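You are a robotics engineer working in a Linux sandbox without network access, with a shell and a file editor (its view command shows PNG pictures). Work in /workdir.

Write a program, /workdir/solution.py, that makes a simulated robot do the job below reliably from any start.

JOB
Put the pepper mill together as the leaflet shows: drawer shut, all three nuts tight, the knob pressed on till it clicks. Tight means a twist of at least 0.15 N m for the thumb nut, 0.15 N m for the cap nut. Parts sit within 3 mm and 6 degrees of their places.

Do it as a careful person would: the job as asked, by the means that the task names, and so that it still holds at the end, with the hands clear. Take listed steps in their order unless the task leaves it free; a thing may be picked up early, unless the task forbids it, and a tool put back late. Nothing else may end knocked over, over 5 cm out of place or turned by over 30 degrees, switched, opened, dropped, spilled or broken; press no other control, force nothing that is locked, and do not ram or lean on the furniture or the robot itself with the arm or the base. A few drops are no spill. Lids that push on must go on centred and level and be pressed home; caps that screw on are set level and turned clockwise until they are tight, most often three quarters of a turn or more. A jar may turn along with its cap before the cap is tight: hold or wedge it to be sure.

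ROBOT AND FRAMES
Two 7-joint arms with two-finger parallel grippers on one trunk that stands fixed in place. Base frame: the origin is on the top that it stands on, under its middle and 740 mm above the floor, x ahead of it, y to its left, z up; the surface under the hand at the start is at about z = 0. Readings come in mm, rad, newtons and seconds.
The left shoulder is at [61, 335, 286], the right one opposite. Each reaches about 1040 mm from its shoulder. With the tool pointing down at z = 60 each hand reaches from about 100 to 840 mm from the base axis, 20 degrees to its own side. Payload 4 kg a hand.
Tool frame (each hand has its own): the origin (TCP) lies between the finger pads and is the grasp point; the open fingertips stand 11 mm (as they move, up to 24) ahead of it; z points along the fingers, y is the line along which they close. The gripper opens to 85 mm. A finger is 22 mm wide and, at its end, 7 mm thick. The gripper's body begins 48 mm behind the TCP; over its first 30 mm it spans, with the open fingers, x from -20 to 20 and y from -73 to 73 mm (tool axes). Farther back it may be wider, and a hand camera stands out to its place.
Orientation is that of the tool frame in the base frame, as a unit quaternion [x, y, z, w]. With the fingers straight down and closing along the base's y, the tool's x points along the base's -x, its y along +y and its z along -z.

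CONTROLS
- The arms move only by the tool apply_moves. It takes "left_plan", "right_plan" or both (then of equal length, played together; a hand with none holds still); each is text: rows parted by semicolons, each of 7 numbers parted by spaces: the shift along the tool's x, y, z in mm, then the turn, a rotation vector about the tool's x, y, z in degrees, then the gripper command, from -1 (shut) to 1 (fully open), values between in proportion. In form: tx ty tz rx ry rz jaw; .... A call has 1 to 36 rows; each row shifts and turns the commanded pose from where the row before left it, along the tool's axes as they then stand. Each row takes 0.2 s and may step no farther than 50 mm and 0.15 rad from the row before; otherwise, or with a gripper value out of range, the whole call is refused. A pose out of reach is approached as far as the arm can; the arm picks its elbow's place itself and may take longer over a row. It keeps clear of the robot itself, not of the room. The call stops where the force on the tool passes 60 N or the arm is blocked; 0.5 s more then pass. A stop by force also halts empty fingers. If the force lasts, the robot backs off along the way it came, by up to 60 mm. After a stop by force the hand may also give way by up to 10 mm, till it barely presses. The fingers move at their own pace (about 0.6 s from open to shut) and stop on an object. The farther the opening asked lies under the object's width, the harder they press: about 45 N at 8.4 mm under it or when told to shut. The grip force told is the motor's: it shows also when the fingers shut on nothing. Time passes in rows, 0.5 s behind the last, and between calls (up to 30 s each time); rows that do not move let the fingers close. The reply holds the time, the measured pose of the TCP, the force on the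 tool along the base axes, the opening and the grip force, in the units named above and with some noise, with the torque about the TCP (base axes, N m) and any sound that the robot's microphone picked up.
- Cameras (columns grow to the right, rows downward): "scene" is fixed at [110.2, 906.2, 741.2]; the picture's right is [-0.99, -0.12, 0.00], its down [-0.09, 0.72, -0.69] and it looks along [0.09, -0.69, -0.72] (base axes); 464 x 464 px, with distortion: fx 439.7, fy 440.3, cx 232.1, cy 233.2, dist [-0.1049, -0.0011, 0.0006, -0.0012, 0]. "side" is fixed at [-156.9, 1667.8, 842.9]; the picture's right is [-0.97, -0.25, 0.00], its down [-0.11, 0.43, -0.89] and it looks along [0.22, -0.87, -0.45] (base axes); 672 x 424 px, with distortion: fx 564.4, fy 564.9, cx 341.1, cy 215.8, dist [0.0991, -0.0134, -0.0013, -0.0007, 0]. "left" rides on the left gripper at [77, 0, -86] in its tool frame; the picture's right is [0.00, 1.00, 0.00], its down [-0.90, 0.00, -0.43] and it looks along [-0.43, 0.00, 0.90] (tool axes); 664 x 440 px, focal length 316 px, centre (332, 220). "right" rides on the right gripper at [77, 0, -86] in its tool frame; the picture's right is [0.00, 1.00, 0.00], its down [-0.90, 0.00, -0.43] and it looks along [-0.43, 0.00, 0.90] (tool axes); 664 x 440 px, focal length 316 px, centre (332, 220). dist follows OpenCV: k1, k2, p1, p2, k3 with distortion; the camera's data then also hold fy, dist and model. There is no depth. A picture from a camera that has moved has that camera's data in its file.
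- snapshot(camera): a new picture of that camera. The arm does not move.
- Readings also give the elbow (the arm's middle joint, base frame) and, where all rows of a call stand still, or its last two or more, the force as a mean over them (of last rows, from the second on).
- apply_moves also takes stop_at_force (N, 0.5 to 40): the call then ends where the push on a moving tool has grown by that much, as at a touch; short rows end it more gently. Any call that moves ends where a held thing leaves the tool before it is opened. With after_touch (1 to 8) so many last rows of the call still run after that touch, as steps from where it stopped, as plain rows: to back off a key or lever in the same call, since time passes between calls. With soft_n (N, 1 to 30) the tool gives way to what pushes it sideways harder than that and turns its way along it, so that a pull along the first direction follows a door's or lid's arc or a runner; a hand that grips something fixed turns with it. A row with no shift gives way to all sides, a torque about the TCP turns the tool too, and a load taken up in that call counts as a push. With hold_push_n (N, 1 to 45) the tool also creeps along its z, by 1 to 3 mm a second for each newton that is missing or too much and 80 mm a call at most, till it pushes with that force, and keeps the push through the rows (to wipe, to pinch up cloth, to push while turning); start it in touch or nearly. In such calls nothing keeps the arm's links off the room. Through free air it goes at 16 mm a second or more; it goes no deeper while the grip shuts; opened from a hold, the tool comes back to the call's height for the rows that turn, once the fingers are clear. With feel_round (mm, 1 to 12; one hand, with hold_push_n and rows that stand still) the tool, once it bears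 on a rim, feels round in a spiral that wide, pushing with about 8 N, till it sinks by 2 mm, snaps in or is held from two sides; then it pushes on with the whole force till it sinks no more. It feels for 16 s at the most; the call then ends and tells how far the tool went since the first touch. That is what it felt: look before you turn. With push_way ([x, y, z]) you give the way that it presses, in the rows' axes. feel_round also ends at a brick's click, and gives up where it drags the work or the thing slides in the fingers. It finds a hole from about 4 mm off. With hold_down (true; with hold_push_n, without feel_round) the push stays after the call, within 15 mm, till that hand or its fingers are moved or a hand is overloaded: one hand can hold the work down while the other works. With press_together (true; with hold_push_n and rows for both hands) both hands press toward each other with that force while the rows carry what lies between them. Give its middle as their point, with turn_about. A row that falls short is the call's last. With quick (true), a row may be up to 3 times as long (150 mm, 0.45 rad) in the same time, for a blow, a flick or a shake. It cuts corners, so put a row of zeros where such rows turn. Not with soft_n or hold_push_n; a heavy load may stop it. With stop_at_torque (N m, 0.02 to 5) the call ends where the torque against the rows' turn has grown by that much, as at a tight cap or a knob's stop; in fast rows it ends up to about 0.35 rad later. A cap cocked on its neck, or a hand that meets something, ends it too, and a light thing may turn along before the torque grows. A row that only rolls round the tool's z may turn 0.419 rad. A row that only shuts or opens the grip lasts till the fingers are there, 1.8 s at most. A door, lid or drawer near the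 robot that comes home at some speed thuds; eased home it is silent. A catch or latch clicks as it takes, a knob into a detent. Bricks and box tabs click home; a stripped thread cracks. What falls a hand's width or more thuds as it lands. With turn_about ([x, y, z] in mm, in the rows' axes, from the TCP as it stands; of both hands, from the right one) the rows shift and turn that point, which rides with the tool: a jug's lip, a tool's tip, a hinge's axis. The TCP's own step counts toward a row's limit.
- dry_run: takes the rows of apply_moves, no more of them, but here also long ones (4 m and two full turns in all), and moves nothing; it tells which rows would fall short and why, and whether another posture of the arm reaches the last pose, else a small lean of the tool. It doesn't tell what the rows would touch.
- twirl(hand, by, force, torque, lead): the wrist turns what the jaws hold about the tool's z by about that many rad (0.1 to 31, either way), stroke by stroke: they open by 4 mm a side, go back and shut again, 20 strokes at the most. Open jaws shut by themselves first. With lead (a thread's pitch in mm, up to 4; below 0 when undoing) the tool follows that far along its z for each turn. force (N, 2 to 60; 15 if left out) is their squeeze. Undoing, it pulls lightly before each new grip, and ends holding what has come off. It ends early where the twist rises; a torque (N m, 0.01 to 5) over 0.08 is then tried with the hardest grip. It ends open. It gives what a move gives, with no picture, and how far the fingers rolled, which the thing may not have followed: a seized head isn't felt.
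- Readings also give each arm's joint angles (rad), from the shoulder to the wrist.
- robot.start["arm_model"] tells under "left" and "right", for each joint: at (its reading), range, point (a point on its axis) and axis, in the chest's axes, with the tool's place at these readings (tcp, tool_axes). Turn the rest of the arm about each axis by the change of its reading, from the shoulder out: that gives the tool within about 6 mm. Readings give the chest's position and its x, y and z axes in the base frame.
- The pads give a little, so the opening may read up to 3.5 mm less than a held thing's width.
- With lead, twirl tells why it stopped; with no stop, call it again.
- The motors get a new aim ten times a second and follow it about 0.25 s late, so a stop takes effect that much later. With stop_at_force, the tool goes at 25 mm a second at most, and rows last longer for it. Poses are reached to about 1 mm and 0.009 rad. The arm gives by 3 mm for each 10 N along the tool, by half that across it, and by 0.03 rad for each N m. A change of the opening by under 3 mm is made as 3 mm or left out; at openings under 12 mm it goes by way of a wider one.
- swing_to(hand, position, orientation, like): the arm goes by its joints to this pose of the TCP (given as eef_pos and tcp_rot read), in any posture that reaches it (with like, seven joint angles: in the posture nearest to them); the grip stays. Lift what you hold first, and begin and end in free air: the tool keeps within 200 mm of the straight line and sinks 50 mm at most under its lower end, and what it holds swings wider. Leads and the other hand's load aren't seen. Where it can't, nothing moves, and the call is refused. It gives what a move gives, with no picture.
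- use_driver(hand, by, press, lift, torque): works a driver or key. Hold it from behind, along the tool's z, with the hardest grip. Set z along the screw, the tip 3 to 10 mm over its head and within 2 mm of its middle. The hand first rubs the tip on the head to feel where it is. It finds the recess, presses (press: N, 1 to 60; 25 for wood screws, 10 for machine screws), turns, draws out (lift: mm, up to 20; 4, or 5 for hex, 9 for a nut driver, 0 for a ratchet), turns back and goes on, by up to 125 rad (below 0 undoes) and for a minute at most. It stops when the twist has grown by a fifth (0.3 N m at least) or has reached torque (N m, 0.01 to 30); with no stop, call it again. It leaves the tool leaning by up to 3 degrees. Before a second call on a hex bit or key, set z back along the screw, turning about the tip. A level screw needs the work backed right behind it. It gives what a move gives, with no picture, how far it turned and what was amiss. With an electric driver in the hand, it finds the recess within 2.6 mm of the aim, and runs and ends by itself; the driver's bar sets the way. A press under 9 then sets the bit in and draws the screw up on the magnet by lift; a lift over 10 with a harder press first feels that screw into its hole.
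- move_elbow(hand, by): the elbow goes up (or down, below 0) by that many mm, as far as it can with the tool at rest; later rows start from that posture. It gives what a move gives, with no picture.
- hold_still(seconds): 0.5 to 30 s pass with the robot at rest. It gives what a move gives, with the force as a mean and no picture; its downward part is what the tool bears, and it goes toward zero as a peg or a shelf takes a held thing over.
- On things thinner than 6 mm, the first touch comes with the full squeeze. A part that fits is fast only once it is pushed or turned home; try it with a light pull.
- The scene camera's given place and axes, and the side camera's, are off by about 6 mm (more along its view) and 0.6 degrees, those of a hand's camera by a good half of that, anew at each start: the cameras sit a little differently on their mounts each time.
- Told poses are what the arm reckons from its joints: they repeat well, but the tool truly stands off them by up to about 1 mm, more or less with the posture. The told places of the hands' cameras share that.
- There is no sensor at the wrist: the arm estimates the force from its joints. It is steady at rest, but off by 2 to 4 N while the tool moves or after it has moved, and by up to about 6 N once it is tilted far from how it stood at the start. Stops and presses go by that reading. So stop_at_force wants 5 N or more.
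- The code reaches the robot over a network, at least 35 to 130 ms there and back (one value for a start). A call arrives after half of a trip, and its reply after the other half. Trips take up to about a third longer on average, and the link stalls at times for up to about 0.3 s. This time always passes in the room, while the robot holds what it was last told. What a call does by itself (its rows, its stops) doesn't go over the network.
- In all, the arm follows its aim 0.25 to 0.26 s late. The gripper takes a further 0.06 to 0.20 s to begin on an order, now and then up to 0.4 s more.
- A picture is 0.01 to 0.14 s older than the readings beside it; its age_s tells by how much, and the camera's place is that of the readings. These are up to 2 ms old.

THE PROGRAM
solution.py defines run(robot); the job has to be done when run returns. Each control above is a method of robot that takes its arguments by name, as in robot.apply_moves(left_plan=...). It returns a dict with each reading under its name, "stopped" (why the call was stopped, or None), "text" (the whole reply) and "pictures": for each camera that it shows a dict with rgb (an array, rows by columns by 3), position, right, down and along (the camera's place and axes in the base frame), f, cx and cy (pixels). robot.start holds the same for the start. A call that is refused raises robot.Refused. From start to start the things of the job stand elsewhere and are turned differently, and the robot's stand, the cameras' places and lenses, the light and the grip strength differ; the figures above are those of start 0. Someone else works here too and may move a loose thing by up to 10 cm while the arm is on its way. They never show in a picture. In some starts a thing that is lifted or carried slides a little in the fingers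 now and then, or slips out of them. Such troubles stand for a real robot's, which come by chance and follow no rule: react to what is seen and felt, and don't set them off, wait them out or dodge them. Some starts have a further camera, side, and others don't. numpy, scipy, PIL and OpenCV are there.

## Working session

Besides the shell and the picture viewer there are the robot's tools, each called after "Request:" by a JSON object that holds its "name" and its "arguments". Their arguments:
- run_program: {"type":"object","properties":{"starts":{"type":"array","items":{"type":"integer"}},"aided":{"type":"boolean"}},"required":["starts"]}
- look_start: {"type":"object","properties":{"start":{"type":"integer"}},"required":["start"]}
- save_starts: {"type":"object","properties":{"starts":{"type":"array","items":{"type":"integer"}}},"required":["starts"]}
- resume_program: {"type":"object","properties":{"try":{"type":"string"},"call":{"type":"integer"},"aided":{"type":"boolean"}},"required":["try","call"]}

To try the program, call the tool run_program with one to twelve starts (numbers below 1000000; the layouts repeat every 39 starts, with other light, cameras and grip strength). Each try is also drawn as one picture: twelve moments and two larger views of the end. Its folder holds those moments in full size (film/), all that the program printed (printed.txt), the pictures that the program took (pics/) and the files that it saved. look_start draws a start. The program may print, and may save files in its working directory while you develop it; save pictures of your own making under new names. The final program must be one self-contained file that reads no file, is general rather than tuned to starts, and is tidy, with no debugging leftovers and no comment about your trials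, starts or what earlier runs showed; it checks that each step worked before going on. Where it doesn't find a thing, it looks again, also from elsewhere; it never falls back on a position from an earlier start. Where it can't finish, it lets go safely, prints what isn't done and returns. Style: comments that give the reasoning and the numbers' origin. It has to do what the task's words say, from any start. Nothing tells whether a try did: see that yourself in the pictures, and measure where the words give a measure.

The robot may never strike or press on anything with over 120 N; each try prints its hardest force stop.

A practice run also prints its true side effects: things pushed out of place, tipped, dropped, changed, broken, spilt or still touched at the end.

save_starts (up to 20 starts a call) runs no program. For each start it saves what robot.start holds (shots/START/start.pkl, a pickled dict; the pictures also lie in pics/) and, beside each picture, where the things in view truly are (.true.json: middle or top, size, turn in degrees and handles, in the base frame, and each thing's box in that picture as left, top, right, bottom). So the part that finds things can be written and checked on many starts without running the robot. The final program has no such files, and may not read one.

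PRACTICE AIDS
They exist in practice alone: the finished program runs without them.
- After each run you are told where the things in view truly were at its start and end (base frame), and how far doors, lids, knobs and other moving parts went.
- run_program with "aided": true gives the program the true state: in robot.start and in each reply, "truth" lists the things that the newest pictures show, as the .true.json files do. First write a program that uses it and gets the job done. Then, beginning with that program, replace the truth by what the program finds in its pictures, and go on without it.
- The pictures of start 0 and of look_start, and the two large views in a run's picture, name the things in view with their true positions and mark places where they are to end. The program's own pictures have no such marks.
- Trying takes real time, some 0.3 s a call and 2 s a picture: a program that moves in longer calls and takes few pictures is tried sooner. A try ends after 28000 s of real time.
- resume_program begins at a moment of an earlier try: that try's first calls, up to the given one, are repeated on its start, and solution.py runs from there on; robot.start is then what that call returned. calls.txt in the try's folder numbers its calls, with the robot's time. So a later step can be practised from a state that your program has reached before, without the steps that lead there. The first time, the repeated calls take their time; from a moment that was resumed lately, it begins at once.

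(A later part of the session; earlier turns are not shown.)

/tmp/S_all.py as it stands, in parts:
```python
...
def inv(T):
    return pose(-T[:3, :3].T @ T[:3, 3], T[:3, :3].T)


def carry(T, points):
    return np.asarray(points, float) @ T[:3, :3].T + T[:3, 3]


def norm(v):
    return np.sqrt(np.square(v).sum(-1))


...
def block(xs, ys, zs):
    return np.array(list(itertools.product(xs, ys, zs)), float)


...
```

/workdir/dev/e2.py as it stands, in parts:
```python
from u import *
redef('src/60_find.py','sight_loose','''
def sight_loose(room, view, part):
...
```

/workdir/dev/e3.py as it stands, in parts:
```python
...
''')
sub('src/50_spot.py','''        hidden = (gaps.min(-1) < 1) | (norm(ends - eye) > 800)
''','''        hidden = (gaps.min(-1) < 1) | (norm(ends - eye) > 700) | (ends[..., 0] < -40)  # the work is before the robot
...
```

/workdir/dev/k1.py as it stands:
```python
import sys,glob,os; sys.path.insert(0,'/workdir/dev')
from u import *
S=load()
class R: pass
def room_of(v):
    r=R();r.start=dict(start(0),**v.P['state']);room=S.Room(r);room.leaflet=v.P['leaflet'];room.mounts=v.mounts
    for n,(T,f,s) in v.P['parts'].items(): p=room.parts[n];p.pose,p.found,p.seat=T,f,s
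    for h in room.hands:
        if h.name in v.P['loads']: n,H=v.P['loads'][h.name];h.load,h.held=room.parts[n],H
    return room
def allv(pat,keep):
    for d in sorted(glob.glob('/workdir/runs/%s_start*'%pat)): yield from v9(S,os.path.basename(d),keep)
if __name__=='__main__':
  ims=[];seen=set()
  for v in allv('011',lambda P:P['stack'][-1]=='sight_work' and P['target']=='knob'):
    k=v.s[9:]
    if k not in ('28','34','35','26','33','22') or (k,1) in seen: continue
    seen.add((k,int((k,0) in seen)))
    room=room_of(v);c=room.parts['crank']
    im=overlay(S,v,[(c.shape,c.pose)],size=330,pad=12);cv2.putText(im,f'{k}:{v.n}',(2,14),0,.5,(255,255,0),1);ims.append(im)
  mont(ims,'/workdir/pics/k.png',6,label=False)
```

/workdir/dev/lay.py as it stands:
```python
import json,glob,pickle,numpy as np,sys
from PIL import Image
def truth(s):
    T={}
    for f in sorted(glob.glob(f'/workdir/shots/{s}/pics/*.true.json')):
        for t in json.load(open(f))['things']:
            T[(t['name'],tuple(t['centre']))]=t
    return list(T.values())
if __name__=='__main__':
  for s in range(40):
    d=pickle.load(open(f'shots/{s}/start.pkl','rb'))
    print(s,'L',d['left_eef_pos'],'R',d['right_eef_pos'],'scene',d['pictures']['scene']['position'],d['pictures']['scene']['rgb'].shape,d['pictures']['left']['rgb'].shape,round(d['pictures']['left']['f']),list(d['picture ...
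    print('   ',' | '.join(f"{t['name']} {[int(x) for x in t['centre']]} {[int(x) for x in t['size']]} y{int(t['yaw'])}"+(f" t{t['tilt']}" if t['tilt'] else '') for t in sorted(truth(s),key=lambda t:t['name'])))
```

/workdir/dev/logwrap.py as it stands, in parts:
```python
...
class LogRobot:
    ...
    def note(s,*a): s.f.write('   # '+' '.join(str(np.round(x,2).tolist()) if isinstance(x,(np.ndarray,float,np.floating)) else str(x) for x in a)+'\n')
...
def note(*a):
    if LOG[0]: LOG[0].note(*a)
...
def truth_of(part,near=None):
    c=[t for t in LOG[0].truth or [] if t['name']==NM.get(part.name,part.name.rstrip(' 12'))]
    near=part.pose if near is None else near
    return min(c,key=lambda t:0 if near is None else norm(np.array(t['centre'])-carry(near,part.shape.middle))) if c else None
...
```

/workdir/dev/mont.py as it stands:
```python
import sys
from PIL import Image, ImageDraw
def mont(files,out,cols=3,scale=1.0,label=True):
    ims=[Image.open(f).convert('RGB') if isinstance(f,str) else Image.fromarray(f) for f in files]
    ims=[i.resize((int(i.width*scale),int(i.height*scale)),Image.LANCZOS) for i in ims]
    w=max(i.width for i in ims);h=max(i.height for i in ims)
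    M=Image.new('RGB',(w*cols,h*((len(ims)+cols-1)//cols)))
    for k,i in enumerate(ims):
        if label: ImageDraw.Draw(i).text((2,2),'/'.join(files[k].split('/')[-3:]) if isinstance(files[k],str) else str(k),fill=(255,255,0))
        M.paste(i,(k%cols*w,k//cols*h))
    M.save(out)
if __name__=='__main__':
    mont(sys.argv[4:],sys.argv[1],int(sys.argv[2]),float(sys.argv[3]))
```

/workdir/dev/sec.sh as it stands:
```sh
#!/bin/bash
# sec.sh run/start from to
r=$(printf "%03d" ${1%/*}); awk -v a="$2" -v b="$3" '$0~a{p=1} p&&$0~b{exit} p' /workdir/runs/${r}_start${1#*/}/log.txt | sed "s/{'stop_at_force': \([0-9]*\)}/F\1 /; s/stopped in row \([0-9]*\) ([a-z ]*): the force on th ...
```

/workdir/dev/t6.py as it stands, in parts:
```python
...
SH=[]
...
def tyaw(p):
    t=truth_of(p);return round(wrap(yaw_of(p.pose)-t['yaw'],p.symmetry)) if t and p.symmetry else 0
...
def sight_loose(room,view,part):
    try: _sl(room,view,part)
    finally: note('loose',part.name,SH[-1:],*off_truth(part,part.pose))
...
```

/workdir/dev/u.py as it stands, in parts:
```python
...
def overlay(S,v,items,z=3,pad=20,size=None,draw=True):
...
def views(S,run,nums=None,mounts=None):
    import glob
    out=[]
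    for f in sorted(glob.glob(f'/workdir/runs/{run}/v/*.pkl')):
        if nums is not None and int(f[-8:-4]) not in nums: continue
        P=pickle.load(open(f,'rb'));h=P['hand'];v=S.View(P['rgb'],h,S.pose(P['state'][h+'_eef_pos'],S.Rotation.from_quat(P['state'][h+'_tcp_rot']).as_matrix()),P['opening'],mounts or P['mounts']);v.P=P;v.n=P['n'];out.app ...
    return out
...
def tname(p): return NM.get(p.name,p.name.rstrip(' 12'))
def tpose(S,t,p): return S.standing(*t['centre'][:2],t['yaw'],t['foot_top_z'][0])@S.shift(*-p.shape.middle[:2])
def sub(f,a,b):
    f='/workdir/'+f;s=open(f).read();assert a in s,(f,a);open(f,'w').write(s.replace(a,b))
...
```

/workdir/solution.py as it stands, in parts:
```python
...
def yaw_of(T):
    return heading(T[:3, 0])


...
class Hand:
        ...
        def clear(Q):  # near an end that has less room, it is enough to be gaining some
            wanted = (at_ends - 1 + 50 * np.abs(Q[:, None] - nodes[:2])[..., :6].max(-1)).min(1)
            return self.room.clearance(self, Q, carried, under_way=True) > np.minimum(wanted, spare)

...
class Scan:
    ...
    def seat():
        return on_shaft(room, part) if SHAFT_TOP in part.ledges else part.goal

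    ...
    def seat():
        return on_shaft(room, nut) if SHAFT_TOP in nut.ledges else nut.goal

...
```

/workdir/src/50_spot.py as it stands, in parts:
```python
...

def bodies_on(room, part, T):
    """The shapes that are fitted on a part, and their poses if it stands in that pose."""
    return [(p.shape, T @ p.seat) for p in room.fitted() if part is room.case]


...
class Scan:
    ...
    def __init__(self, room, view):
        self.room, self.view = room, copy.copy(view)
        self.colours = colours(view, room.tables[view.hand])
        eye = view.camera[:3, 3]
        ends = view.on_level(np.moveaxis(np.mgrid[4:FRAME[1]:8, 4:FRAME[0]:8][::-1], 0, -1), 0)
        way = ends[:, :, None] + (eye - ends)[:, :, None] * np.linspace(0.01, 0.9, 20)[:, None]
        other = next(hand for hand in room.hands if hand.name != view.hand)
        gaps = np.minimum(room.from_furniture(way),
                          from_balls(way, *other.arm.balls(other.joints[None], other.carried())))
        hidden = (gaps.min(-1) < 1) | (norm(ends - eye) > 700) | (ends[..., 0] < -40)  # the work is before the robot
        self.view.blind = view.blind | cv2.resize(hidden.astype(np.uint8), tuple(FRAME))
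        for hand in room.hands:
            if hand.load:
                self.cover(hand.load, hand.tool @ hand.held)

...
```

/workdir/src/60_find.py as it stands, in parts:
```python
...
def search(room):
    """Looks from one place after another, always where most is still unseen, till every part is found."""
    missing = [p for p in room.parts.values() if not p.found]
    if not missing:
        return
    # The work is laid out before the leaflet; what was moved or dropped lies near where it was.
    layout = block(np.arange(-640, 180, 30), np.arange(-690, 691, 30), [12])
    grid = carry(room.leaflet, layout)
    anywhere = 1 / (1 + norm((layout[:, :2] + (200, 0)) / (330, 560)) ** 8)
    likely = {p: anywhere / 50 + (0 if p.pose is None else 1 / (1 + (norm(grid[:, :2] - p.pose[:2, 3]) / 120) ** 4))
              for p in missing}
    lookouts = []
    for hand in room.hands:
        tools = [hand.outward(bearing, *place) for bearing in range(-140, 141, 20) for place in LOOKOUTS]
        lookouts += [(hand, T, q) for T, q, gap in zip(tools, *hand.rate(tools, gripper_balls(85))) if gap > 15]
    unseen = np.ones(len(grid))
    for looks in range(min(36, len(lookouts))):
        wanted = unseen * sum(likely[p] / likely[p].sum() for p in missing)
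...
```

```bash
cd /workdir/dev && cat > e4.py <<'EOF'
from u import *
sub('src/50_spot.py','''| (ends[..., 0] < -40)  # the work is before the robot
''','''| (off_centre(room, ends) > 1.45)
''')
sub('src/50_spot.py','''def bodies_on(''','''def off_centre(room, points):
    """The work is laid out on an oval of table before the leaflet; how far out points lie, its rim being 1."""
    return norm((carry(inv(room.leaflet), points)[..., :2] + (200, 0)) / (330, 560))


def bodies_on(''')
sub('src/60_find.py','''    # The work is laid out before the leaflet; what was moved or dropped lies near where it was.
    layout = block(np.arange(-640, 180, 30), np.arange(-690, 691, 30), [12])
    grid = carry(room.leaflet, layout)
    anywhere = 1 / (1 + norm((layout[:, :2] + (200, 0)) / (330, 560)) ** 8)
''','''    grid = carry(room.leaflet, block(np.arange(-640, 180, 30), np.arange(-690, 691, 30), [12]))
    anywhere = 1 / (1 + off_centre(room, grid) ** 8)
    # What was moved or dropped most likely lies near where it was.
''')
EOF
python3 e4.py; sed -n 70,140p fake.py; cat fakeall.sh; cd ..; grep -h -B4 "slipped out" runs/01[01]_start*/log.txt | grep -E "^[0-9]|slipped" | cut -c1-120 | sed 's/F\[.*w/ w/; s/q3=.*q7=[-0-9.]*//' | head -70
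```

```text
def spot(room,view):
    f=F[0]
    for p in [p for p in room.parts.values() if p.seat is None and all(h.load is not p for h in room.hands)]:
        c=S.carry(f.W[p],p.shape.middle)[None];e=view.camera[:3,3]
        if view.shows(view.pixels(c))[0] and S.norm(c-e)[0]<620 and room.from_furniture(np.linspace(c[0],e,20)[1:]).min()>0 and (not p.found or S.norm(p.pose[:3,3]-f.W[p][:3,3])>5): p.pose,p.found=f.W[p],True
def settle_case(room): S.look_aslant(room,room.case,S.yaw_of(room.case.pose)+np.add.outer([90,270],[-28,-12,12,28]).ravel());room.case.pose=F[0].W[room.case]
S.settle_case=settle_case;S.table_tone=lambda v:0
S.fit=fit;S.spot=spot;S.find_leaflet=lambda room,views:F[0].leaflet;S.fit_mount=lambda sh,T,v,r:(F[0].W[F[0].room.case],[1]*4)
def go(k,events=()):
    F[0]=f=Fake(k,events);t0=time.process_time();S.print=lambda *a:f.log.append('['+' '.join(map(str,a))+']')
    R=S.Room;S.Room=lambda r:f.room
    try: S.run(f)
    except Exception: traceback.print_exc()
    S.Room=R;C=f.W[f.room.case]
    err=max(S.norm((S.inv(C@p.goal)@f.W[p])[:3,3]) for p in f.W)
    print(k,'err %.1f'%err,'t%d'%f.st['time_s'],'calls',f.n,'snaps',f.snaps,'cpu %d'%(time.process_time()-t0),'wall',f.worst,' '.join(f.log)[:700],flush=True);return f
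if __name__=='__main__':
    for k in sys.argv[1:]: go(int(k))
export OMP_NUM_THREADS=1 OPENBLAS_NUM_THREADS=1
F=${1:-dev/fake.py}
python $F $(seq 0 19) > /tmp/fa.txt 2>&1 & python $F $(seq 20 38) > /tmp/fb.txt 2>&1; wait
cat /tmp/fa.txt /tmp/fb.txt | python -c "
import sys,re
for l in sys.stdin:
    l=re.sub(r'(\[[^\]]*\] )\1+',r'\1x ',l.rstrip());l=re.sub(r'(shaf. ){2,}','sq ',l);l=re.sub(r'calls \d+ ','',l);print(l[:260])"
55 111s apply l [261.7, -269.3, 85.8] yaw139.0 tilt0.1  w41.2  
56 112s apply l [261.8, -269.3, 125.3] yaw139.1 tilt0.3  w41.2  
57 119s swing l [308.7, -224.2, 125.5] yaw-101.0 tilt0.2  w40.7  
58 123s swing l [331.2, -199.7, 129.2] yaw-38.1 tilt0.5  w0.0  !! stopped (lef
   # PRINT make_room: the case has slipped out of the left hand
134 233s apply l {'stop_at_force': 10}[231.5, -387.7, 27.8] yaw-139.9 tilt15.0  w56.4 q3=-0.01 q
135 235s apply l [231.6, -387.6, 27.3] yaw-139.7 tilt15.0  w39.6  
136 236s apply l [239.9, -380.7, 66.6] yaw-139.8 tilt15.0  w39.6  
137 238s swing l [224.7, -291.0, 66.4] yaw-147.5 tilt15.1  w0.0  !! stopped (lef
   # PRINT stack: the ring burr has slipped out of the left hand
512 snap right
513 1251s apply r [211.3, -299.3, 36.9] yaw0.0 tilt30.0  w21.2  
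514 1252s apply r {'stop_at_force': 6}[211.9, -299.4, 39.0] yaw0.0 tilt29.9  w0.0 
   # PRINT fit_cap: the cap nut has slipped out of the right hand
154 283s apply l {'stop_at_force': 10}[179.4, -294.7, 35.8] yaw-30.3 tilt0.2  w85.1 
155 284s apply l [180.3, -294.5, 36.3] yaw-30.3 tilt0.2  w71.8  
156 286s apply l [179.6, -293.9, 75.6] yaw-30.3 tilt0.2  w71.8  
157 287s swing l [283.3, -236.0, 161.0] yaw-8.9 tilt1.1  w0.0  !! stopped (left 
   # PRINT stack: the hopper has slipped out of the left hand
401 960s apply r {'stop_at_force': 10}[325.0, -200.4, 26.8] yaw69.9 tilt0.0  w32.5 
402 961s apply r [325.1, -200.4, 27.0] yaw69.9 tilt0.2  w17.8  
403 962s apply r [324.8, -200.6, 67.4] yaw69.9 tilt0.1  w17.8  
404 966s swing r [242.8, -132.1, 240.5] yaw50.7 tilt0.2  w0.0  !! heard: thud | 
   # PRINT stack: the spacer has slipped out of the right hand
254 413s apply l {'stop_at_force': 10}[312.6, 171.4, 25.8] yaw84.4 tilt0.0  w38.1 
255 414s apply l [312.6, 171.4, 26.0] yaw84.4 tilt0.2  w22.1  
256 415s apply l [312.3, 172.2, 66.1] yaw84.4 tilt0.1  w22.1  
257 418s swing l [386.7, 21.3, 121.7] yaw44.8 tilt0.2  w0.0  !! stopped (left h
   # PRINT stack: the bridge has slipped out of the left hand
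481 1079s apply l [171.6, -288.9, 63.2] yaw-30.0 tilt0.1  w37.6  
482 1081s apply l {'stop_at_force': 10}[172.2, -288.3, 27.9] yaw-30.0 tilt0.1  w37.6 q3=-0.01 q
483 1082s apply l [171.7, -289.2, 27.9] yaw-30.0 tilt0.1  w22.1  
484 1084s apply l [171.9, -288.7, 67.8] yaw-30.0 tilt0.1  w0.0  !! stopped in 
   # PRINT fit_cap: the cap nut has slipped out of the left hand
```

```bash
cd /workdir && export OMP_NUM_THREADS=1 OPENBLAS_NUM_THREADS=1; timeout 570 bash dev/fakeall.sh > /tmp/fall.txt 2>&1; grep -E "\[|Error|File" /tmp/fa.txt /tmp/fb.txt | cut -c1-300 | head -20; cat /tmp/fa.txt /tmp/fb.txt | cut -c1-50 | awk '{printf "%s:%s:%s ", $1,$3,$4}'
```

```text
0:1.0:t1315 1:1.0:t1311 2:1.0:t1337 3:1.0:t1310 4:1.0:t1361 5:1.0:t1333 6:1.0:t1259 7:1.0:t1300 8:1.0:t1303 9:1.0:t1268 10:1.0:t1343 11:1.0:t1330 12:1.0:t1264 13:1.0:t1276 14:1.0:t1245 15:1.0:t1351 16:1.0:t1315 17:1.0:t1373 18:1.0:t1249 20:1.0:t1283 21:1.0:t1251 22:1.0:t1361 23:1.0:t1300 24:1.0:t1280 25:1.0:t1226 26:1.0:t1328 27:1.0:t1269 28:1.0:t1223 29:1.0:t1257 30:1.0:t1278 31:1.0:t1458 32:1.0:t1315 33:1.0:t1276 34:1.0:t1332 35:1.0:t1299 36:1.1:t1192 37:1.0:t1285 38:1.0:t1226 
```

```bash
cd /workdir && pkill -f fake.py; cat >> dev/t6.py <<'EOF'
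_scr=sight_crank
def sight_crank(room,view):
    SH.clear();r=_scr(room,view);c=room.parts['crank'];note('crank',max(SH[:-1]),SH[-1],r[:2],yaw_of(c.seat),c.seat[:2,3],tyaw(c),(truth_of(c) or {}).get('tilt'));return r
EOF
cat src/*.py dev/logwrap.py dev/t6.py > solution.py && python3 -c "import solution"
```

```text
(no output)
```

Request:
{"name": "run_program", "arguments": {"starts": [36,37,39,40,43,45,47,56,60,32,34,35], "aided": true}}

```text
start 36: the program ran to its end; ended at 202 s after 97 calls; force stops 0; side effects: none; picture: runs/012_start36/film.png
truly, at the start (base frame, mm): mill case middle [472.0, 203.0, 61.0], turned 12.0 degrees; mill drawer middle [288.0, 272.0, 20.0], turned 164.0 degrees; ring burr middle [344.0, 99.0, 11.0], turned 140.0 degrees; burr shaft middle [44.0, 81.0, 46.0], turned 59.0 degrees; hopper middle [24.0, -134.0, 15.0], turned 126.0 degrees; bridge bar middle [565.0, 338.0, 5.0], turned -124.0 degrees; spacer sleeve middle [486.0, 447.0, 9.0], turned 108.0 degrees; crank middle [190.0, 9.0, 12.0], turned 76.0 degrees; thumb nut middle [551.0, 453.0, 7.0], turned 168.0 degrees; thumb nut middle [489.0, 358.0, 7.0], turned -133.0 degrees; cap nut middle [261.0, 79.0, 10.0], turned 49.0 degrees; wooden knob middle [289.0, 5.0, 15.0], turned 162.0 degrees; leaflet middle [542.0, -40.0, 133.0], turned -136.0 degrees
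truly, at the end (base frame, mm): mill case middle [451.0, 181.0, 61.0], turned -108.0 degrees; mill drawer middle [288.0, 272.0, 20.0], turned 164.0 degrees; ring burr middle [344.0, 99.0, 11.0], turned 140.0 degrees; burr shaft middle [44.0, 81.0, 46.0], turned 59.0 degrees; hopper middle [24.0, -134.0, 15.0], turned 126.0 degrees; bridge bar middle [565.0, 338.0, 5.0], turned -124.0 degrees; spacer sleeve middle [486.0, 447.0, 9.0], turned 108.0 degrees; crank middle [190.0, 9.0, 12.0], turned 76.0 degrees; thumb nut middle [551.0, 453.0, 7.0], turned 168.0 degrees; thumb nut middle [489.0, 358.0, 7.0], turned -133.0 degrees; cap nut middle [261.0, 79.0, 10.0], turned 49.0 degrees; wooden knob middle [289.0, 5.0, 15.0], turned 162.0 degrees; leaflet middle [542.0, -40.0, 133.0], turned -136.0 degrees
calibrate: the case is not where it was
calibrate: the case is not where it was
calibrate: the case is not where it was

start 37: the program ran to its end; ended at 229 s after 134 calls; force stops 0; side effects: none; picture: runs/012_start37/film.png
truly, at the start (base frame, mm): mill case middle [238.0, -73.0, 61.0], turned 93.0 degrees; mill drawer middle [136.0, 97.0, 20.0], turned 88.0 degrees; ring burr middle [253.0, -371.0, 11.0], turned 51.0 degrees; burr shaft middle [383.0, -234.0, 46.0], turned -127.0 degrees; hopper middle [396.0, -92.0, 15.0], turned 80.0 degrees; bridge bar middle [364.0, 83.0, 5.0], turned -103.0 degrees; spacer sleeve middle [236.0, 182.0, 9.0], turned 69.0 degrees; crank middle [224.0, -273.0, 12.0], turned 136.0 degrees; thumb nut middle [527.0, 196.0, 7.0], turned 51.0 degrees; thumb nut middle [317.0, 173.0, 7.0], turned 1.0 degrees; cap nut middle [440.0, -342.0, 10.0], turned 16.0 degrees; wooden knob middle [203.0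, -174.0, 15.0], turned -73.0 degrees; leaflet middle [566.0, -79.0, 133.0], turned -87.0 degrees
truly, at the end (base frame, mm): mill case middle [227.0, -73.0, 61.0], turned 93.0 degrees; mill drawer middle [249.0, -73.0, 30.0], turned 93.0 degrees; ring burr middle [300.0, -226.0, 11.0], turned 75.0 degrees; burr shaft middle [383.0, -234.0, 46.0], turned -127.0 degrees; hopper middle [400.0, -183.0, 15.0], turned 80.0 degrees; bridge bar middle [364.0, 83.0, 5.0], turned -103.0 degrees; crank middle [224.0, -273.0, 12.0], turned 136.0 degrees; thumb nut middle [527.0, 196.0, 7.0], turned 51.0 degrees; thumb nut middle [317.0, 173.0, 7.0], turned 1.0 degrees; cap nut middle [440.0, -342.0, 10.0], turned 16.0 degrees; wooden knob middle [203.0, -174.0, 15.0], turned -73.0 degrees; leaflet middle [566.0, -79.0, 133.0], turned -87.0 degrees
make_room: the hopper or a neighbour of it has been moved
slide_drawer: the drawer does not shut
ine 1642, in restage
    return put_down(room, hand, T)
  File "solution.py", line 1566, in put_down
    part.unsure |= sight_loose(room, hand.look(), part) < 0.75
                   ^^^^^^^^^^^^^^^^^^^^^^^^^^^^^^^^^^^^^^^^^^^
TypeError: '<' not supported between instances of 'NoneType' and 'float'

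start 39: the program ran to its end; ended at 108 s after 55 calls; force stops 0; side effects: none; picture: runs/012_start39/film.png
truly, at the start (base frame, mm): mill case middle [334.0, 337.0, 61.0], turned 29.0 degrees; mill drawer middle [101.0, 544.0, 20.0], turned -172.0 degrees; ring burr middle [164.0, -27.0, 11.0], turned -10.0 degrees; burr shaft middle [228.0, 17.0, 46.0], turned -129.0 degrees; hopper middle [219.0, -244.0, 15.0], turned -151.0 degrees; bridge bar middle [396.0, 92.0, 5.0], turned 119.0 degrees; spacer sleeve middle [263.0, 559.0, 9.0], turned 147.0 degrees; crank middle [243.0, 101.0, 12.0], turned 91.0 degrees; thumb nut middle [342.0, 476.0, 7.0], turned -129.0 degrees; thumb nut middle [157.0, 344.0, 7.0], turned -161.0 degrees; cap nut middle [384.0, -95.0, 10.0], turned 74.0 degrees; wooden knob middle [265.0, -163.0, 15.0], turned -7.0 degrees; leaflet middle [565.0, 198.0, 133.0], turned -94.0 degrees
truly, at the end (base frame, mm): mill case middle [334.0, 337.0, 61.0], turned 29.0 degrees; mill drawer middle [101.0, 544.0, 20.0], turned -172.0 degrees; ring burr middle [164.0, -27.0, 11.0], turned -10.0 degrees; burr shaft middle [228.0, 17.0, 46.0], turned -129.0 degrees; hopper middle [219.0, -244.0, 15.0], turned -151.0 degrees; bridge bar middle [150.0, 124.0, 5.0], turned 90.0 degrees; spacer sleeve middle [263.0, 559.0, 9.0], turned 147.0 degrees; crank middle [243.0, 101.0, 12.0], turned 91.0 degrees; thumb nut middle [342.0, 476.0, 7.0], turned -129.0 degrees; thumb nut middle [157.0, 344.0, 7.0], turned -161.0 degrees; cap nut middle [384.0, -95.0, 10.0], turned 74.0 degrees; wooden knob middle [265.0, -163.0, 15.0], turned -7.0 degrees; leaflet middle [565.0, 198.0, 133.0], turned -94.0 degrees
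ine 1642, in restage
    return put_down(room, hand, T)
  File "solution.py", line 1566, in put_down
    part.unsure |= sight_loose(room, hand.look(), part) < 0.75
                   ^^^^^^^^^^^^^^^^^^^^^^^^^^^^^^^^^^^^^^^^^^^
TypeError: '<' not supported between instances of 'NoneType' and 'float'

start 40: the program ran to its end; ended at 147 s after 75 calls; force stops 0; side effects: none; picture: runs/012_start40/film.png
truly, at the start (base frame, mm): mill case middle [93.0, -130.0, 61.0], turned 81.0 degrees; mill drawer middle [276.0, 316.0, 20.0], turned -79.0 degrees; ring burr middle [248.0, 35.0, 11.0], turned 69.0 degrees; burr shaft middle [282.0, 144.0, 46.0], turned -112.0 degrees; hopper middle [231.0, -198.0, 15.0], turned 173.0 degrees; bridge bar middle [438.0, 344.0, 5.0], turned -7.0 degrees; spacer sleeve middle [309.0, 215.0, 9.0], turned 76.0 degrees; crank middle [138.0, 17.0, 12.0], turned -123.0 degrees; thumb nut middle [416.0, 432.0, 7.0], turned 78.0 degrees; thumb nut middle [137.0, 128.0, 7.0], turned -12.0 degrees; cap nut middle [366.0, -107.0, 10.0], turned 163.0 degrees; wooden knob middle [228.0, -68.0, 15.0], turned -73.0 degrees; leaflet middle [547.0, 21.0, 133.0], turned -91.0 degrees
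truly, at the end (base frame, mm): mill case middle [93.0, -130.0, 61.0], turned 81.0 degrees; mill drawer middle [276.0, 316.0, 20.0], turned -79.0 degrees; ring burr middle [252.0, -22.0, 11.0], turned 76.0 degrees; burr shaft middle [282.0, 144.0, 46.0], turned -112.0 degrees; hopper middle [231.0, -198.0, 15.0], turned 173.0 degrees; bridge bar middle [438.0, 344.0, 5.0], turned -7.0 degrees; spacer sleeve middle [309.0, 215.0, 9.0], turned 76.0 degrees; crank middle [138.0, 17.0, 12.0], turned -123.0 degrees; thumb nut middle [416.0, 432.0, 7.0], turned 78.0 degrees; thumb nut middle [137.0, 128.0, 7.0], turned -12.0 degrees; cap nut middle [350.0, -200.0, 10.0], turned -171.0 degrees; wooden knob middle [228.0, -68.0, 15.0], turned -73.0 degrees; leaflet middle [547.0, 21.0, 133.0], turned -91.0 degrees
make_room: the ring burr or a neighbour of it has been moved
ine 1642, in restage
    return put_down(room, hand, T)
  File "solution.py", line 1566, in put_down
    part.unsure |= sight_loose(room, hand.look(), part) < 0.75
                   ^^^^^^^^^^^^^^^^^^^^^^^^^^^^^^^^^^^^^^^^^^^
TypeError: '<' not supported between instances of 'NoneType' and 'float'

start 43: the program ran to its end; ended at 159 s after 75 calls; force stops 0; side effects: none; picture: runs/012_start43/film.png
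truly, at the start (base frame, mm): mill case middle [352.0, -205.0, 61.0], turned 17.0 degrees; mill drawer middle [193.0, -78.0, 20.0], turned 143.0 degrees; ring burr middle [282.0, -320.0, 11.0], turned 158.0 degrees; burr shaft middle [185.0, -234.0, 46.0], turned 33.0 degrees; hopper middle [619.0, -268.0, 15.0], turned 76.0 degrees; bridge bar middle [-104.0, -51.0, 5.0], turned 109.0 degrees; spacer sleeve middle [210.0, 172.0, 9.0], turned 79.0 degrees; crank middle [408.0, -374.0, 12.0], turned -55.0 degrees; thumb nut middle [59.0, -79.0, 7.0], turned 80.0 degrees; thumb nut middle [70.0, 176.0, 7.0], turned 78.0 degrees; cap nut middle [298.0, -399.0, 10.0], turned -122.0 degrees; wooden knob middle [354.0, -446.0, 15.0], turned 66.0 degrees; leaflet middle [483.0, 5.0, 133.0], turned -47.0 degrees
truly, at the end (base frame, mm): mill case middle [352.0, -205.0, 61.0], turned 17.0 degrees; mill drawer middle [193.0, -78.0, 20.0], turned 143.0 degrees; ring burr middle [282.0, -320.0, 11.0], turned 158.0 degrees; burr shaft middle [185.0, -234.0, 46.0], turned 33.0 degrees; hopper middle [619.0, -268.0, 15.0], turned 76.0 degrees; bridge bar middle [-104.0, -51.0, 5.0], turned 109.0 degrees; spacer sleeve middle [210.0, 172.0, 9.0], turned 79.0 degrees; crank middle [526.0, -324.0, 12.0], turned -53.0 degrees; thumb nut middle [59.0, -79.0, 7.0], turned 80.0 degrees; thumb nut middle [70.0, 176.0, 7.0], turned 78.0 degrees; cap nut middle [298.0, -399.0, 10.0], turned -122.0 degrees; wooden knob middle [354.0, -446.0, 15.0], turned 66.0 degrees; leaflet middle [483.0, 5.0, 133.0], turned -47.0 degrees
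ine 1642, in restage
    return put_down(room, hand, T)
  File "solution.py", line 1566, in put_down
    part.unsure |= sight_loose(room, hand.look(), part) < 0.75
                   ^^^^^^^^^^^^^^^^^^^^^^^^^^^^^^^^^^^^^^^^^^^
TypeError: '<' not supported between instances of 'NoneType' and 'float'

start 45: the program ran to its end; ended at 157 s after 80 calls; force stops 0; side effects: none; picture: runs/012_start45/film.png
truly, at the start (base frame, mm): mill case middle [210.0, -33.0, 61.0], turned 2.0 degrees; mill drawer middle [342.0, 265.0, 20.0], turned -64.0 degrees; ring burr middle [151.0, -156.0, 11.0], turned -116.0 degrees; burr shaft middle [468.0, -282.0, 46.0], turned 65.0 degrees; hopper middle [378.0, -119.0, 15.0], turned 163.0 degrees; bridge bar middle [351.0, 19.0, 5.0], turned -63.0 degrees; spacer sleeve middle [354.0, 430.0, 9.0], turned 123.0 degrees; crank middle [213.0, -273.0, 12.0], turned -148.0 degrees; thumb nut middle [188.0, 240.0, 7.0], turned 68.0 degrees; thumb nut middle [479.0, 246.0, 7.0], turned 158.0 degrees; cap nut middle [348.0, -232.0, 10.0], turned 71.0 degrees; wooden knob middle [417.0, 88.0, 15.0], turned 93.0 degrees; leaflet middle [624.0, 47.0, 133.0], turned -92.0 degrees
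truly, at the end (base frame, mm): mill case middle [210.0, -33.0, 61.0], turned 2.0 degrees; mill drawer middle [342.0, 265.0, 20.0], turned -64.0 degrees; ring burr middle [75.0, -175.0, 11.0], turned -89.0 degrees; burr shaft middle [468.0, -282.0, 46.0], turned 65.0 degrees; hopper middle [378.0, -119.0, 15.0], turned 163.0 degrees; bridge bar middle [351.0, 19.0, 5.0], turned -63.0 degrees; spacer sleeve middle [354.0, 430.0, 9.0], turned 123.0 degrees; crank middle [213.0, -273.0, 12.0], turned -148.0 degrees; thumb nut middle [188.0, 240.0, 7.0], turned 68.0 degrees; thumb nut middle [479.0, 246.0, 7.0], turned 158.0 degrees; cap nut middle [348.0, -232.0, 10.0], turned 71.0 degrees; wooden knob middle [417.0, 88.0, 15.0], turned 93.0 degrees
calibrate: the case is not where it was
ine 1642, in restage
    return put_down(room, hand, T)
  File "solution.py", line 1566, in put_down
    part.unsure |= sight_loose(room, hand.look(), part) < 0.75
                   ^^^^^^^^^^^^^^^^^^^^^^^^^^^^^^^^^^^^^^^^^^^
TypeError: '<' not supported between instances of 'NoneType' and 'float'

start 47: the program ran to its end; ended at 139 s after 70 calls; force stops 0; side effects: none; picture: runs/012_start47/film.png
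truly, at the start (base frame, mm): mill case middle [324.0, 172.0, 61.0], turned -41.0 degrees; mill drawer middle [446.0, 332.0, 20.0], turned -62.0 degrees; ring burr middle [203.0, 2.0, 11.0], turned 139.0 degrees; burr shaft middle [206.0, -117.0, 46.0], turned 46.0 degrees; hopper middle [-63.0, 118.0, 15.0], turned -173.0 degrees; bridge bar middle [540.0, 230.0, 5.0], turned 15.0 degrees; spacer sleeve middle [498.0, 441.0, 9.0], turned -20.0 degrees; crank middle [368.0, 0.0, 12.0], turned 24.0 degrees; thumb nut middle [404.0, 79.0, 7.0], turned -71.0 degrees; thumb nut middle [703.0, 199.0, 7.0], turned 98.0 degrees; cap nut middle [73.0, 52.0, 10.0], turned -69.0 degrees; wooden knob middle [142.0, -174.0, 15.0], turned -148.0 degrees; leaflet middle [574.0, -23.0, 133.0], turned -136.0 degrees
truly, at the end (base frame, mm): mill case middle [324.0, 172.0, 61.0], turned -41.0 degrees; mill drawer middle [446.0, 332.0, 20.0], turned -62.0 degrees; ring burr middle [150.0, -50.0, 11.0], turned 164.0 degrees; burr shaft middle [206.0, -117.0, 46.0], turned 46.0 degrees; hopper middle [-63.0, 118.0, 15.0], turned -173.0 degrees; bridge bar middle [540.0, 230.0, 5.0], turned 15.0 degrees; spacer sleeve middle [498.0, 441.0, 9.0], turned -20.0 degrees; crank middle [368.0, 0.0, 12.0], turned 24.0 degrees; thumb nut middle [404.0, 79.0, 7.0], turned -71.0 degrees; thumb nut middle [703.0, 199.0, 7.0], turned 98.0 degrees; cap nut middle [73.0, 52.0, 10.0], turned -69.0 degrees; wooden knob middle [142.0, -174.0, 15.0], turned -148.0 degrees; leaflet middle [574.0, -23.0, 133.0], turned -136.0 degrees
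ine 1642, in restage
    return put_down(room, hand, T)
  File "solution.py", line 1566, in put_down
    part.unsure |= sight_loose(room, hand.look(), part) < 0.75
                   ^^^^^^^^^^^^^^^^^^^^^^^^^^^^^^^^^^^^^^^^^^^
TypeError: '<' not supported between instances of 'NoneType' and 'float'

start 56: the program ran to its end; ended at 161 s after 80 calls; force stops 0; side effects: none; picture: runs/012_start56/film.png
truly, at the start (base frame, mm): mill case middle [277.0, -79.0, 61.0], turned -8.0 degrees; mill drawer middle [131.0, 108.0, 20.0], turned 101.0 degrees; ring burr middle [122.0, -34.0, 11.0], turned 81.0 degrees; burr shaft middle [20.0, -215.0, 46.0], turned 131.0 degrees; hopper middle [239.0, -232.0, 15.0], turned 119.0 degrees; bridge bar middle [180.0, 300.0, 5.0], turned -97.0 degrees; spacer sleeve middle [297.0, 58.0, 9.0], turned -83.0 degrees; crank middle [350.0, -289.0, 12.0], turned 65.0 degrees; thumb nut middle [259.0, 241.0, 7.0], turned -127.0 degrees; thumb nut middle [257.0, 151.0, 7.0], turned -162.0 degrees; cap nut middle [267.0, -398.0, 10.0], turned -39.0 degrees; wooden knob middle [149.0, -349.0, 15.0], turned -61.0 degrees; leaflet middle [510.0, -171.0, 133.0], turned -91.0 degrees
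truly, at the end (base frame, mm): mill case middle [277.0, -79.0, 61.0], turned -8.0 degrees; mill drawer middle [131.0, 108.0, 20.0], turned 101.0 degrees; ring burr middle [122.0, -34.0, 11.0], turned 81.0 degrees; burr shaft middle [20.0, -215.0, 46.0], turned 131.0 degrees; hopper middle [100.0, -151.0, 15.0], turned 135.0 degrees; bridge bar middle [180.0, 300.0, 5.0], turned -97.0 degrees; spacer sleeve middle [297.0, 58.0, 9.0], turned -83.0 degrees; crank middle [350.0, -289.0, 12.0], turned 65.0 degrees; thumb nut middle [259.0, 241.0, 7.0], turned -127.0 degrees; thumb nut middle [257.0, 151.0, 7.0], turned -162.0 degrees; cap nut middle [267.0, -398.0, 10.0], turned -39.0 degrees; wooden knob middle [149.0, -349.0, 15.0], turned -61.0 degrees; leaflet middle [510.0, -171.0, 133.0], turned -91.0 degrees
make_room: the hopper or a neighbour of it has been moved
ine 1642, in restage
    return put_down(room, hand, T)
  File "solution.py", line 1566, in put_down
    part.unsure |= sight_loose(room, hand.look(), part) < 0.75
                   ^^^^^^^^^^^^^^^^^^^^^^^^^^^^^^^^^^^^^^^^^^^
TypeError: '<' not supported between instances of 'NoneType' and 'float'

start 60: the program ran to its end; ended at 270 s after 147 calls; force stops 0; side effects: none; picture: runs/012_start60/film.png
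truly, at the start (base frame, mm): mill case middle [324.0, -129.0, 61.0], turned -87.0 degrees; mill drawer middle [196.0, 37.0, 20.0], turned 117.0 degrees; ring burr middle [380.0, -534.0, 11.0], turned 16.0 degrees; burr shaft middle [400.0, -257.0, 46.0], turned -48.0 degrees; hopper middle [179.0, -434.0, 15.0], turned 129.0 degrees; bridge bar middle [409.0, 88.0, 5.0], turned -99.0 degrees; spacer sleeve middle [339.0, 62.0, 9.0], turned 168.0 degrees; crank middle [349.0, -395.0, 12.0], turned 55.0 degrees; thumb nut middle [156.0, 232.0, 7.0], turned -177.0 degrees; thumb nut middle [293.0, 281.0, 7.0], turned -161.0 degrees; cap nut middle [321.0, -300.0, 10.0], turned -42.0 degrees; wooden knob middle [280.0, -397.0, 15.0], turned 40.0 degrees; leaflet middle [569.0, -144.0, 133.0], turned -90.0 degrees
truly, at the end (base frame, mm): mill case middle [324.0, -129.0, 61.0], turned -87.0 degrees; mill drawer middle [303.0, -130.0, 30.0], turned -87.0 degrees; ring burr middle [324.0, -129.0, 69.0], turned 124.0 degrees; burr shaft middle [324.0, -129.0, 102.0], turned -1.0 degrees; hopper middle [224.0, -300.0, 15.0], turned 123.0 degrees; bridge bar middle [409.0, 88.0, 5.0], turned -99.0 degrees; spacer sleeve middle [339.0, 62.0, 9.0], turned 168.0 degrees; crank middle [349.0, -395.0, 12.0], turned 55.0 degrees; thumb nut middle [156.0, 232.0, 7.0], turned -177.0 degrees; thumb nut middle [293.0, 281.0, 7.0], turned -161.0 degrees; cap nut middle [321.0, -300.0, 10.0], turned -42.0 degrees; wooden knob middle [280.0, -397.0, 15.0], turned 40.0 degrees; leaflet middle [569.0, -144.0, 133.0], turned -90.0 degrees
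ine 1642, in restage
    return put_down(room, hand, T)
  File "solution.py", line 1566, in put_down
    part.unsure |= sight_loose(room, hand.look(), part) < 0.75
                   ^^^^^^^^^^^^^^^^^^^^^^^^^^^^^^^^^^^^^^^^^^^
TypeError: '<' not supported between instances of 'NoneType' and 'float'

start 32: the program ran to its end; ended at 133 s after 65 calls; force stops 0; side effects: none; picture: runs/012_start32/film.png
truly, at the start (base frame, mm): mill case middle [379.0, -143.0, 61.0], turned 3.0 degrees; mill drawer middle [212.0, -14.0, 20.0], turned -120.0 degrees; ring burr middle [180.0, -385.0, 11.0], turned -143.0 degrees; burr shaft middle [427.0, -322.0, 46.0], turned 79.0 degrees; hopper middle [299.0, -279.0, 15.0], turned -179.0 degrees; bridge bar middle [313.0, 172.0, 5.0], turned -96.0 degrees; spacer sleeve middle [452.0, -28.0, 9.0], turned 142.0 degrees; crank middle [353.0, -457.0, 12.0], turned 137.0 degrees; thumb nut middle [453.0, 157.0, 7.0], turned 58.0 degrees; thumb nut middle [149.0, 193.0, 7.0], turned -178.0 degrees; cap nut middle [171.0, -289.0, 10.0], turned -73.0 degrees; wooden knob middle [463.0, -264.0, 15.0], turned -114.0 degrees; leaflet middle [614.0, -174.0, 133.0], turned -92.0 degrees
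truly, at the end (base frame, mm): mill case middle [379.0, -143.0, 61.0], turned 3.0 degrees; mill drawer middle [212.0, -14.0, 20.0], turned -120.0 degrees; ring burr middle [180.0, -385.0, 11.0], turned -143.0 degrees; burr shaft middle [427.0, -322.0, 46.0], turned 79.0 degrees; hopper middle [175.0, -174.0, 15.0], turned 163.0 degrees; bridge bar middle [313.0, 172.0, 5.0], turned -96.0 degrees; spacer sleeve middle [452.0, -28.0, 9.0], turned 142.0 degrees; crank middle [353.0, -457.0, 12.0], turned 137.0 degrees; thumb nut middle [453.0, 157.0, 7.0], turned 58.0 degrees; thumb nut middle [149.0, 193.0, 7.0], turned -178.0 degrees; cap nut middle [171.0, -289.0, 10.0], turned -73.0 degrees; wooden knob middle [463.0, -264.0, 15.0], turned -114.0 degrees; leaflet middle [614.0, -174.0, 133.0], turned -92.0 degrees
ine 1642, in restage
    return put_down(room, hand, T)
  File "solution.py", line 1566, in put_down
    part.unsure |= sight_loose(room, hand.look(), part) < 0.75
                   ^^^^^^^^^^^^^^^^^^^^^^^^^^^^^^^^^^^^^^^^^^^
TypeError: '<' not supported between instances of 'NoneType' and 'float'

start 34: the program ran to its end; ended at 138 s after 66 calls; force stops 0; side effects: none; picture: runs/012_start34/film.png
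truly, at the start (base frame, mm): mill case middle [285.0, -187.0, 61.0], turned -129.0 degrees; mill drawer middle [190.0, 11.0, 20.0], turned -141.0 degrees; ring burr middle [149.0, -480.0, 11.0], turned -141.0 degrees; burr shaft middle [276.0, -346.0, 46.0], turned 63.0 degrees; hopper middle [93.0, -153.0, 15.0], turned -37.0 degrees; bridge bar middle [334.0, -25.0, 5.0], turned 38.0 degrees; spacer sleeve middle [187.0, 130.0, 9.0], turned -156.0 degrees; crank middle [390.0, -329.0, 12.0], turned -25.0 degrees; thumb nut middle [256.0, 182.0, 7.0], turned 166.0 degrees; thumb nut middle [495.0, 277.0, 7.0], turned 70.0 degrees; cap nut middle [467.0, -348.0, 10.0], turned 56.0 degrees; wooden knob middle [213.0, -429.0, 15.0], turned -177.0 degrees; leaflet middle [553.0, -74.0, 133.0], turned -92.0 degrees
truly, at the end (base frame, mm): mill case middle [285.0, -187.0, 61.0], turned -129.0 degrees; mill drawer middle [190.0, 11.0, 20.0], turned -141.0 degrees; ring burr middle [149.0, -480.0, 11.0], turned -141.0 degrees; burr shaft middle [276.0, -346.0, 46.0], turned 63.0 degrees; hopper middle [93.0, -153.0, 15.0], turned -37.0 degrees; bridge bar middle [325.0, 100.0, 5.0], turned 30.0 degrees; spacer sleeve middle [187.0, 130.0, 9.0], turned -156.0 degrees; crank middle [390.0, -329.0, 12.0], turned -25.0 degrees; thumb nut middle [256.0, 182.0, 7.0], turned 166.0 degrees; thumb nut middle [495.0, 277.0, 7.0], turned 70.0 degrees; cap nut middle [467.0, -348.0, 10.0], turned 56.0 degrees; wooden knob middle [213.0, -429.0, 15.0], turned -177.0 degrees; leaflet middle [553.0, -74.0, 133.0], turned -92.0 degrees
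ine 1642, in restage
    return put_down(room, hand, T)
  File "solution.py", line 1566, in put_down
    part.unsure |= sight_loose(room, hand.look(), part) < 0.75
                   ^^^^^^^^^^^^^^^^^^^^^^^^^^^^^^^^^^^^^^^^^^^
TypeError: '<' not supported between instances of 'NoneType' and 'float'

start 35: the program ran to its end; ended at 136 s after 67 calls; force stops 0; side effects: none; picture: runs/012_start35/film.png
truly, at the start (base frame, mm): mill case middle [198.0, -122.0, 61.0], turned -27.0 degrees; mill drawer middle [419.0, 398.0, 20.0], turned 176.0 degrees; ring burr middle [197.0, 76.0, 11.0], turned -175.0 degrees; burr shaft middle [408.0, -86.0, 46.0], turned 46.0 degrees; hopper middle [453.0, -333.0, 15.0], turned 54.0 degrees; bridge bar middle [222.0, 176.0, 5.0], turned 114.0 degrees; spacer sleeve middle [360.0, 193.0, 9.0], turned 10.0 degrees; crank middle [359.0, -19.0, 12.0], turned 26.0 degrees; thumb nut middle [415.0, 159.0, 7.0], turned -126.0 degrees; thumb nut middle [325.0, 48.0, 7.0], turned -86.0 degrees; cap nut middle [160.0, -292.0, 10.0], turned 130.0 degrees; wooden knob middle [368.0, -327.0, 15.0], turned 57.0 degrees; leaflet middle [616.0, 39.0, 133.0], turned -86.0 degrees
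truly, at the end (base frame, mm): mill case middle [360.0, -180.0, 61.0], turned -27.0 degrees; mill drawer middle [419.0, 398.0, 20.0], turned 176.0 degrees; ring burr middle [197.0, 76.0, 11.0], turned -175.0 degrees; burr shaft middle [408.0, -86.0, 46.0], turned 46.0 degrees; hopper middle [453.0, -333.0, 15.0], turned 54.0 degrees; bridge bar middle [222.0, 176.0, 5.0], turned 114.0 degrees; spacer sleeve middle [360.0, 193.0, 9.0], turned 10.0 degrees; crank middle [359.0, -19.0, 12.0], turned 26.0 degrees; thumb nut middle [415.0, 159.0, 7.0], turned -126.0 degrees; thumb nut middle [325.0, 48.0, 7.0], turned -86.0 degrees; cap nut middle [160.0, -292.0, 10.0], turned 130.0 degrees; wooden knob middle [368.0, -327.0, 15.0], turned 57.0 degrees; leaflet middle [616.0, 39.0, 133.0], turned -86.0 degrees
(room, carrier[0], T)
    ~~~~~~~~^^^^^^^^^^^^^^^^^^^^^
  File "solution.py", line 1566, in put_down
    part.unsure |= sight_loose(room, hand.look(), part) < 0.75
                   ^^^^^^^^^^^^^^^^^^^^^^^^^^^^^^^^^^^^^^^^^^^
TypeError: '<' not supported between instances of 'NoneType' and 'float'
```

```bash
cd /workdir && sed -i 's/    try: _sl(room,view,part)/    try: return _sl(room,view,part)/' dev/t6.py && W=140 dev/sec.sh 12/36 "===== first" "zzz" | grep -E "#|snap" | head -24; echo; W=150 dev/sec.sh 12/37 "===== slide" "===== stack" | grep -E "#" | head -24; W=140 dev/sec.sh 12/45 "===== cal" "make_room" | grep -E "front|PRINT"
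```

```text
   # ===== first_look
5 snap left
8 snap right
   # spot bridge thumb nut 1 thumb nut 2
   # spot case drawer crank ring burr knob cap nut
   # ===== calibrate
12 snap left
   # spot spacer thumb nut 2*
15 snap left
   # spot thumb nut 1*
19 snap right
   # spot shaft hopper
23 snap left
   # front [0.4 0.35 0.37 0.36] 0
   # PRINT calibrate: the case is not where it was
27 snap right
   # spot case
31 snap left
   # front [0.36 0.35 0.44 0.36] 0
   # PRINT calibrate: the case is not where it was
35 snap right
   # spot case
39 snap left
   # front [0.38 0.35 0.38 0.36] 0

   # ===== slide_drawer
   # loose drawer [0.84] [0.0 -0.2 -0.2] 0
   # loose drawer [0.73] [-0.1 0.2 -0.2] 0
   # load drawer True 0.86 0.9 [0.32 -0.17 -0.18] [-0.45 0.0 0.0] before [-0.7 -0.4 -0.2] 0 after [-0.6 -0.2 -0.0]
   # case [0.89] moved [0.06 0.19 0.14] [0.5 0.5 -0.5] 
   # load drawer True 0.85 0.82 [0.48 -0.05 0.11] [-0.6 -0.06 -0.03] before [-0.3 0.3 0.6] 0 after [0.0 0.3 0.5]
   # case [0.89] moved [0.43 0.48 -0.17] [-0.0 0.9 -0.5] 
   # fitted drawer 0.72 [-0.19 -3.94 0.0 -0.0 -0.0 -0.0] true off [1.2 -1.1 0.2] 0
   # case [0.91] moved [-0.08 4.35 0.25] [-0.3 0.6 -0.5] 
   # fitted drawer 0.78 [-0.15 -3.67 0.0 -0.0 -0.0 -0.0] true off [0.6 0.2 0.2] 0
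   # case [0.9] moved [-0.08 3.19 -0.18] [-0.5 0.3 -0.5] 
   # fitted drawer 0.77 [-0.04 -3.88 0.0 -0.0 0.0 -0.0] true off [0.7 -0.5 0.2] 0
   # PRINT slide_drawer: the drawer does not shut
   # case [0.89] moved [-0.07 3.55 -0.11] [-0.1 0.0 -0.5] 
   # fitted drawer 0.57 [-0.05 -0.26 0.0 -0.0 -0.0 -0.0] true off [1.3 -1.2 0.2] 0
   # front [0.41 0.31 0.42 0.32] 0
   # PRINT calibrate: the case is not where it was
   # front [0.47 0.42 0.45 0.41 0.64 0.09] 0
```

```bash
cd /workdir/dev && cat show.py; sed -n 1,40p u.py | grep -n -A16 "def overlay"; W=150 ./sec.sh 12/37 "===== slide" "===== stack" | grep -B2 "fitted" | grep snap; W=150 ./sec.sh 12/45 "===== cal" "make_room" | grep -B1 front | grep snap; grep -h "front \[" ../runs/01[12]_start*/log.txt | sed 's/.*front//' | awk -F'[][,]' '{m=$2;for(i=3;i<=5;i++)if($i+0>m+0)m=$i; printf "%s ", m}'
```

```text
import sys; sys.path.insert(0,'/workdir/dev')
from u import *
S=load()
ims=[]
for a in sys.argv[1:]:
    run,ns=a.split(':'); r,s=run.split('/')
    for v in views(S,f'{int(r):03d}_start{s}',[int(n) for n in ns.split(',')]):
        im=v.rgb.copy();cv2.putText(im,f'{s}:{v.n}',(5,20),0,.6,(255,0,0),2);ims.append(im)
mont(ims,'/workdir/pics/show.png',2 if len(ims)<5 else 3)
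28:def overlay(S,v,items,z=3,pad=20,size=None,draw=True):
29-    pts=[v.pixels(S.carry(T,S.Outline(sh,T,v).points)) for sh,T in items];A=np.concatenate(pts+[np.clip(v.pixels(S.carry(items[0][1],items[0][0].middle))[None],10,[650,430])])
30-    lo=np.maximum(A.min(0)-pad,0).astype(int);hi=np.minimum(A.max(0)+pad,[664,440]).astype(int)
31-    if size: z=size/(hi-lo).max()
32-    im=cv2.resize(v.rgb[lo[1]:hi[1],lo[0]:hi[0]],None,fx=z,fy=z,interpolation=cv2.INTER_CUBIC)
33-    im=(255*(im/255.)**.7).astype(np.uint8)
34-    if draw:
35-      for p in A[:-1]: cv2.circle(im,tuple((((p-lo+.5)*z-.5)*16).astype(int)),12,(0,255,0),-1,cv2.LINE_AA,4)
36-    return im
37-def views(S,run,nums=None,mounts=None):
38-    import glob
39-    out=[]
40-    for f in sorted(glob.glob(f'/workdir/runs/{run}/v/*.pkl')):
79 snap left
90 snap left
101 snap left
112 snap left
28 snap right
34 snap right
 0.88 0.68  0.92 0.56 0.85 0.52  0.85 0.88  0.56  0.86  0.73  0.81 0.57  0.7  0.8 0.4  0.44 0.38 0.39 0.46 0.78 0.83 0.59 0.86  0.42 0.47  0.91  0.89  0.94 
```

```bash
cd /workdir/dev && cat > k5.py <<'EOF'
from k1 import *
ims=[]
for run,ns,name in (('012_start36',[23,31],'case'),('012_start45',[28],'case'),('012_start37',[79,90,112],'drawer')):
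  for v in views(S,run,ns):
    room=room_of(v);p=room.parts[name];t=[t for t in v.P['truth'] if t['name']==tname(p)][0];T=tpose(S,t,p)
    im=overlay(S,v,[(p.shape,T)],size=440,pad=25);cv2.putText(im,f'{run[9:]}:{v.n}',(2,14),0,.5,(255,255,0),1);ims.append(im)
mont(ims,'/workdir/pics/k.png',3,label=False)
EOF
python3 k5.py
```

```text
(no output)
```

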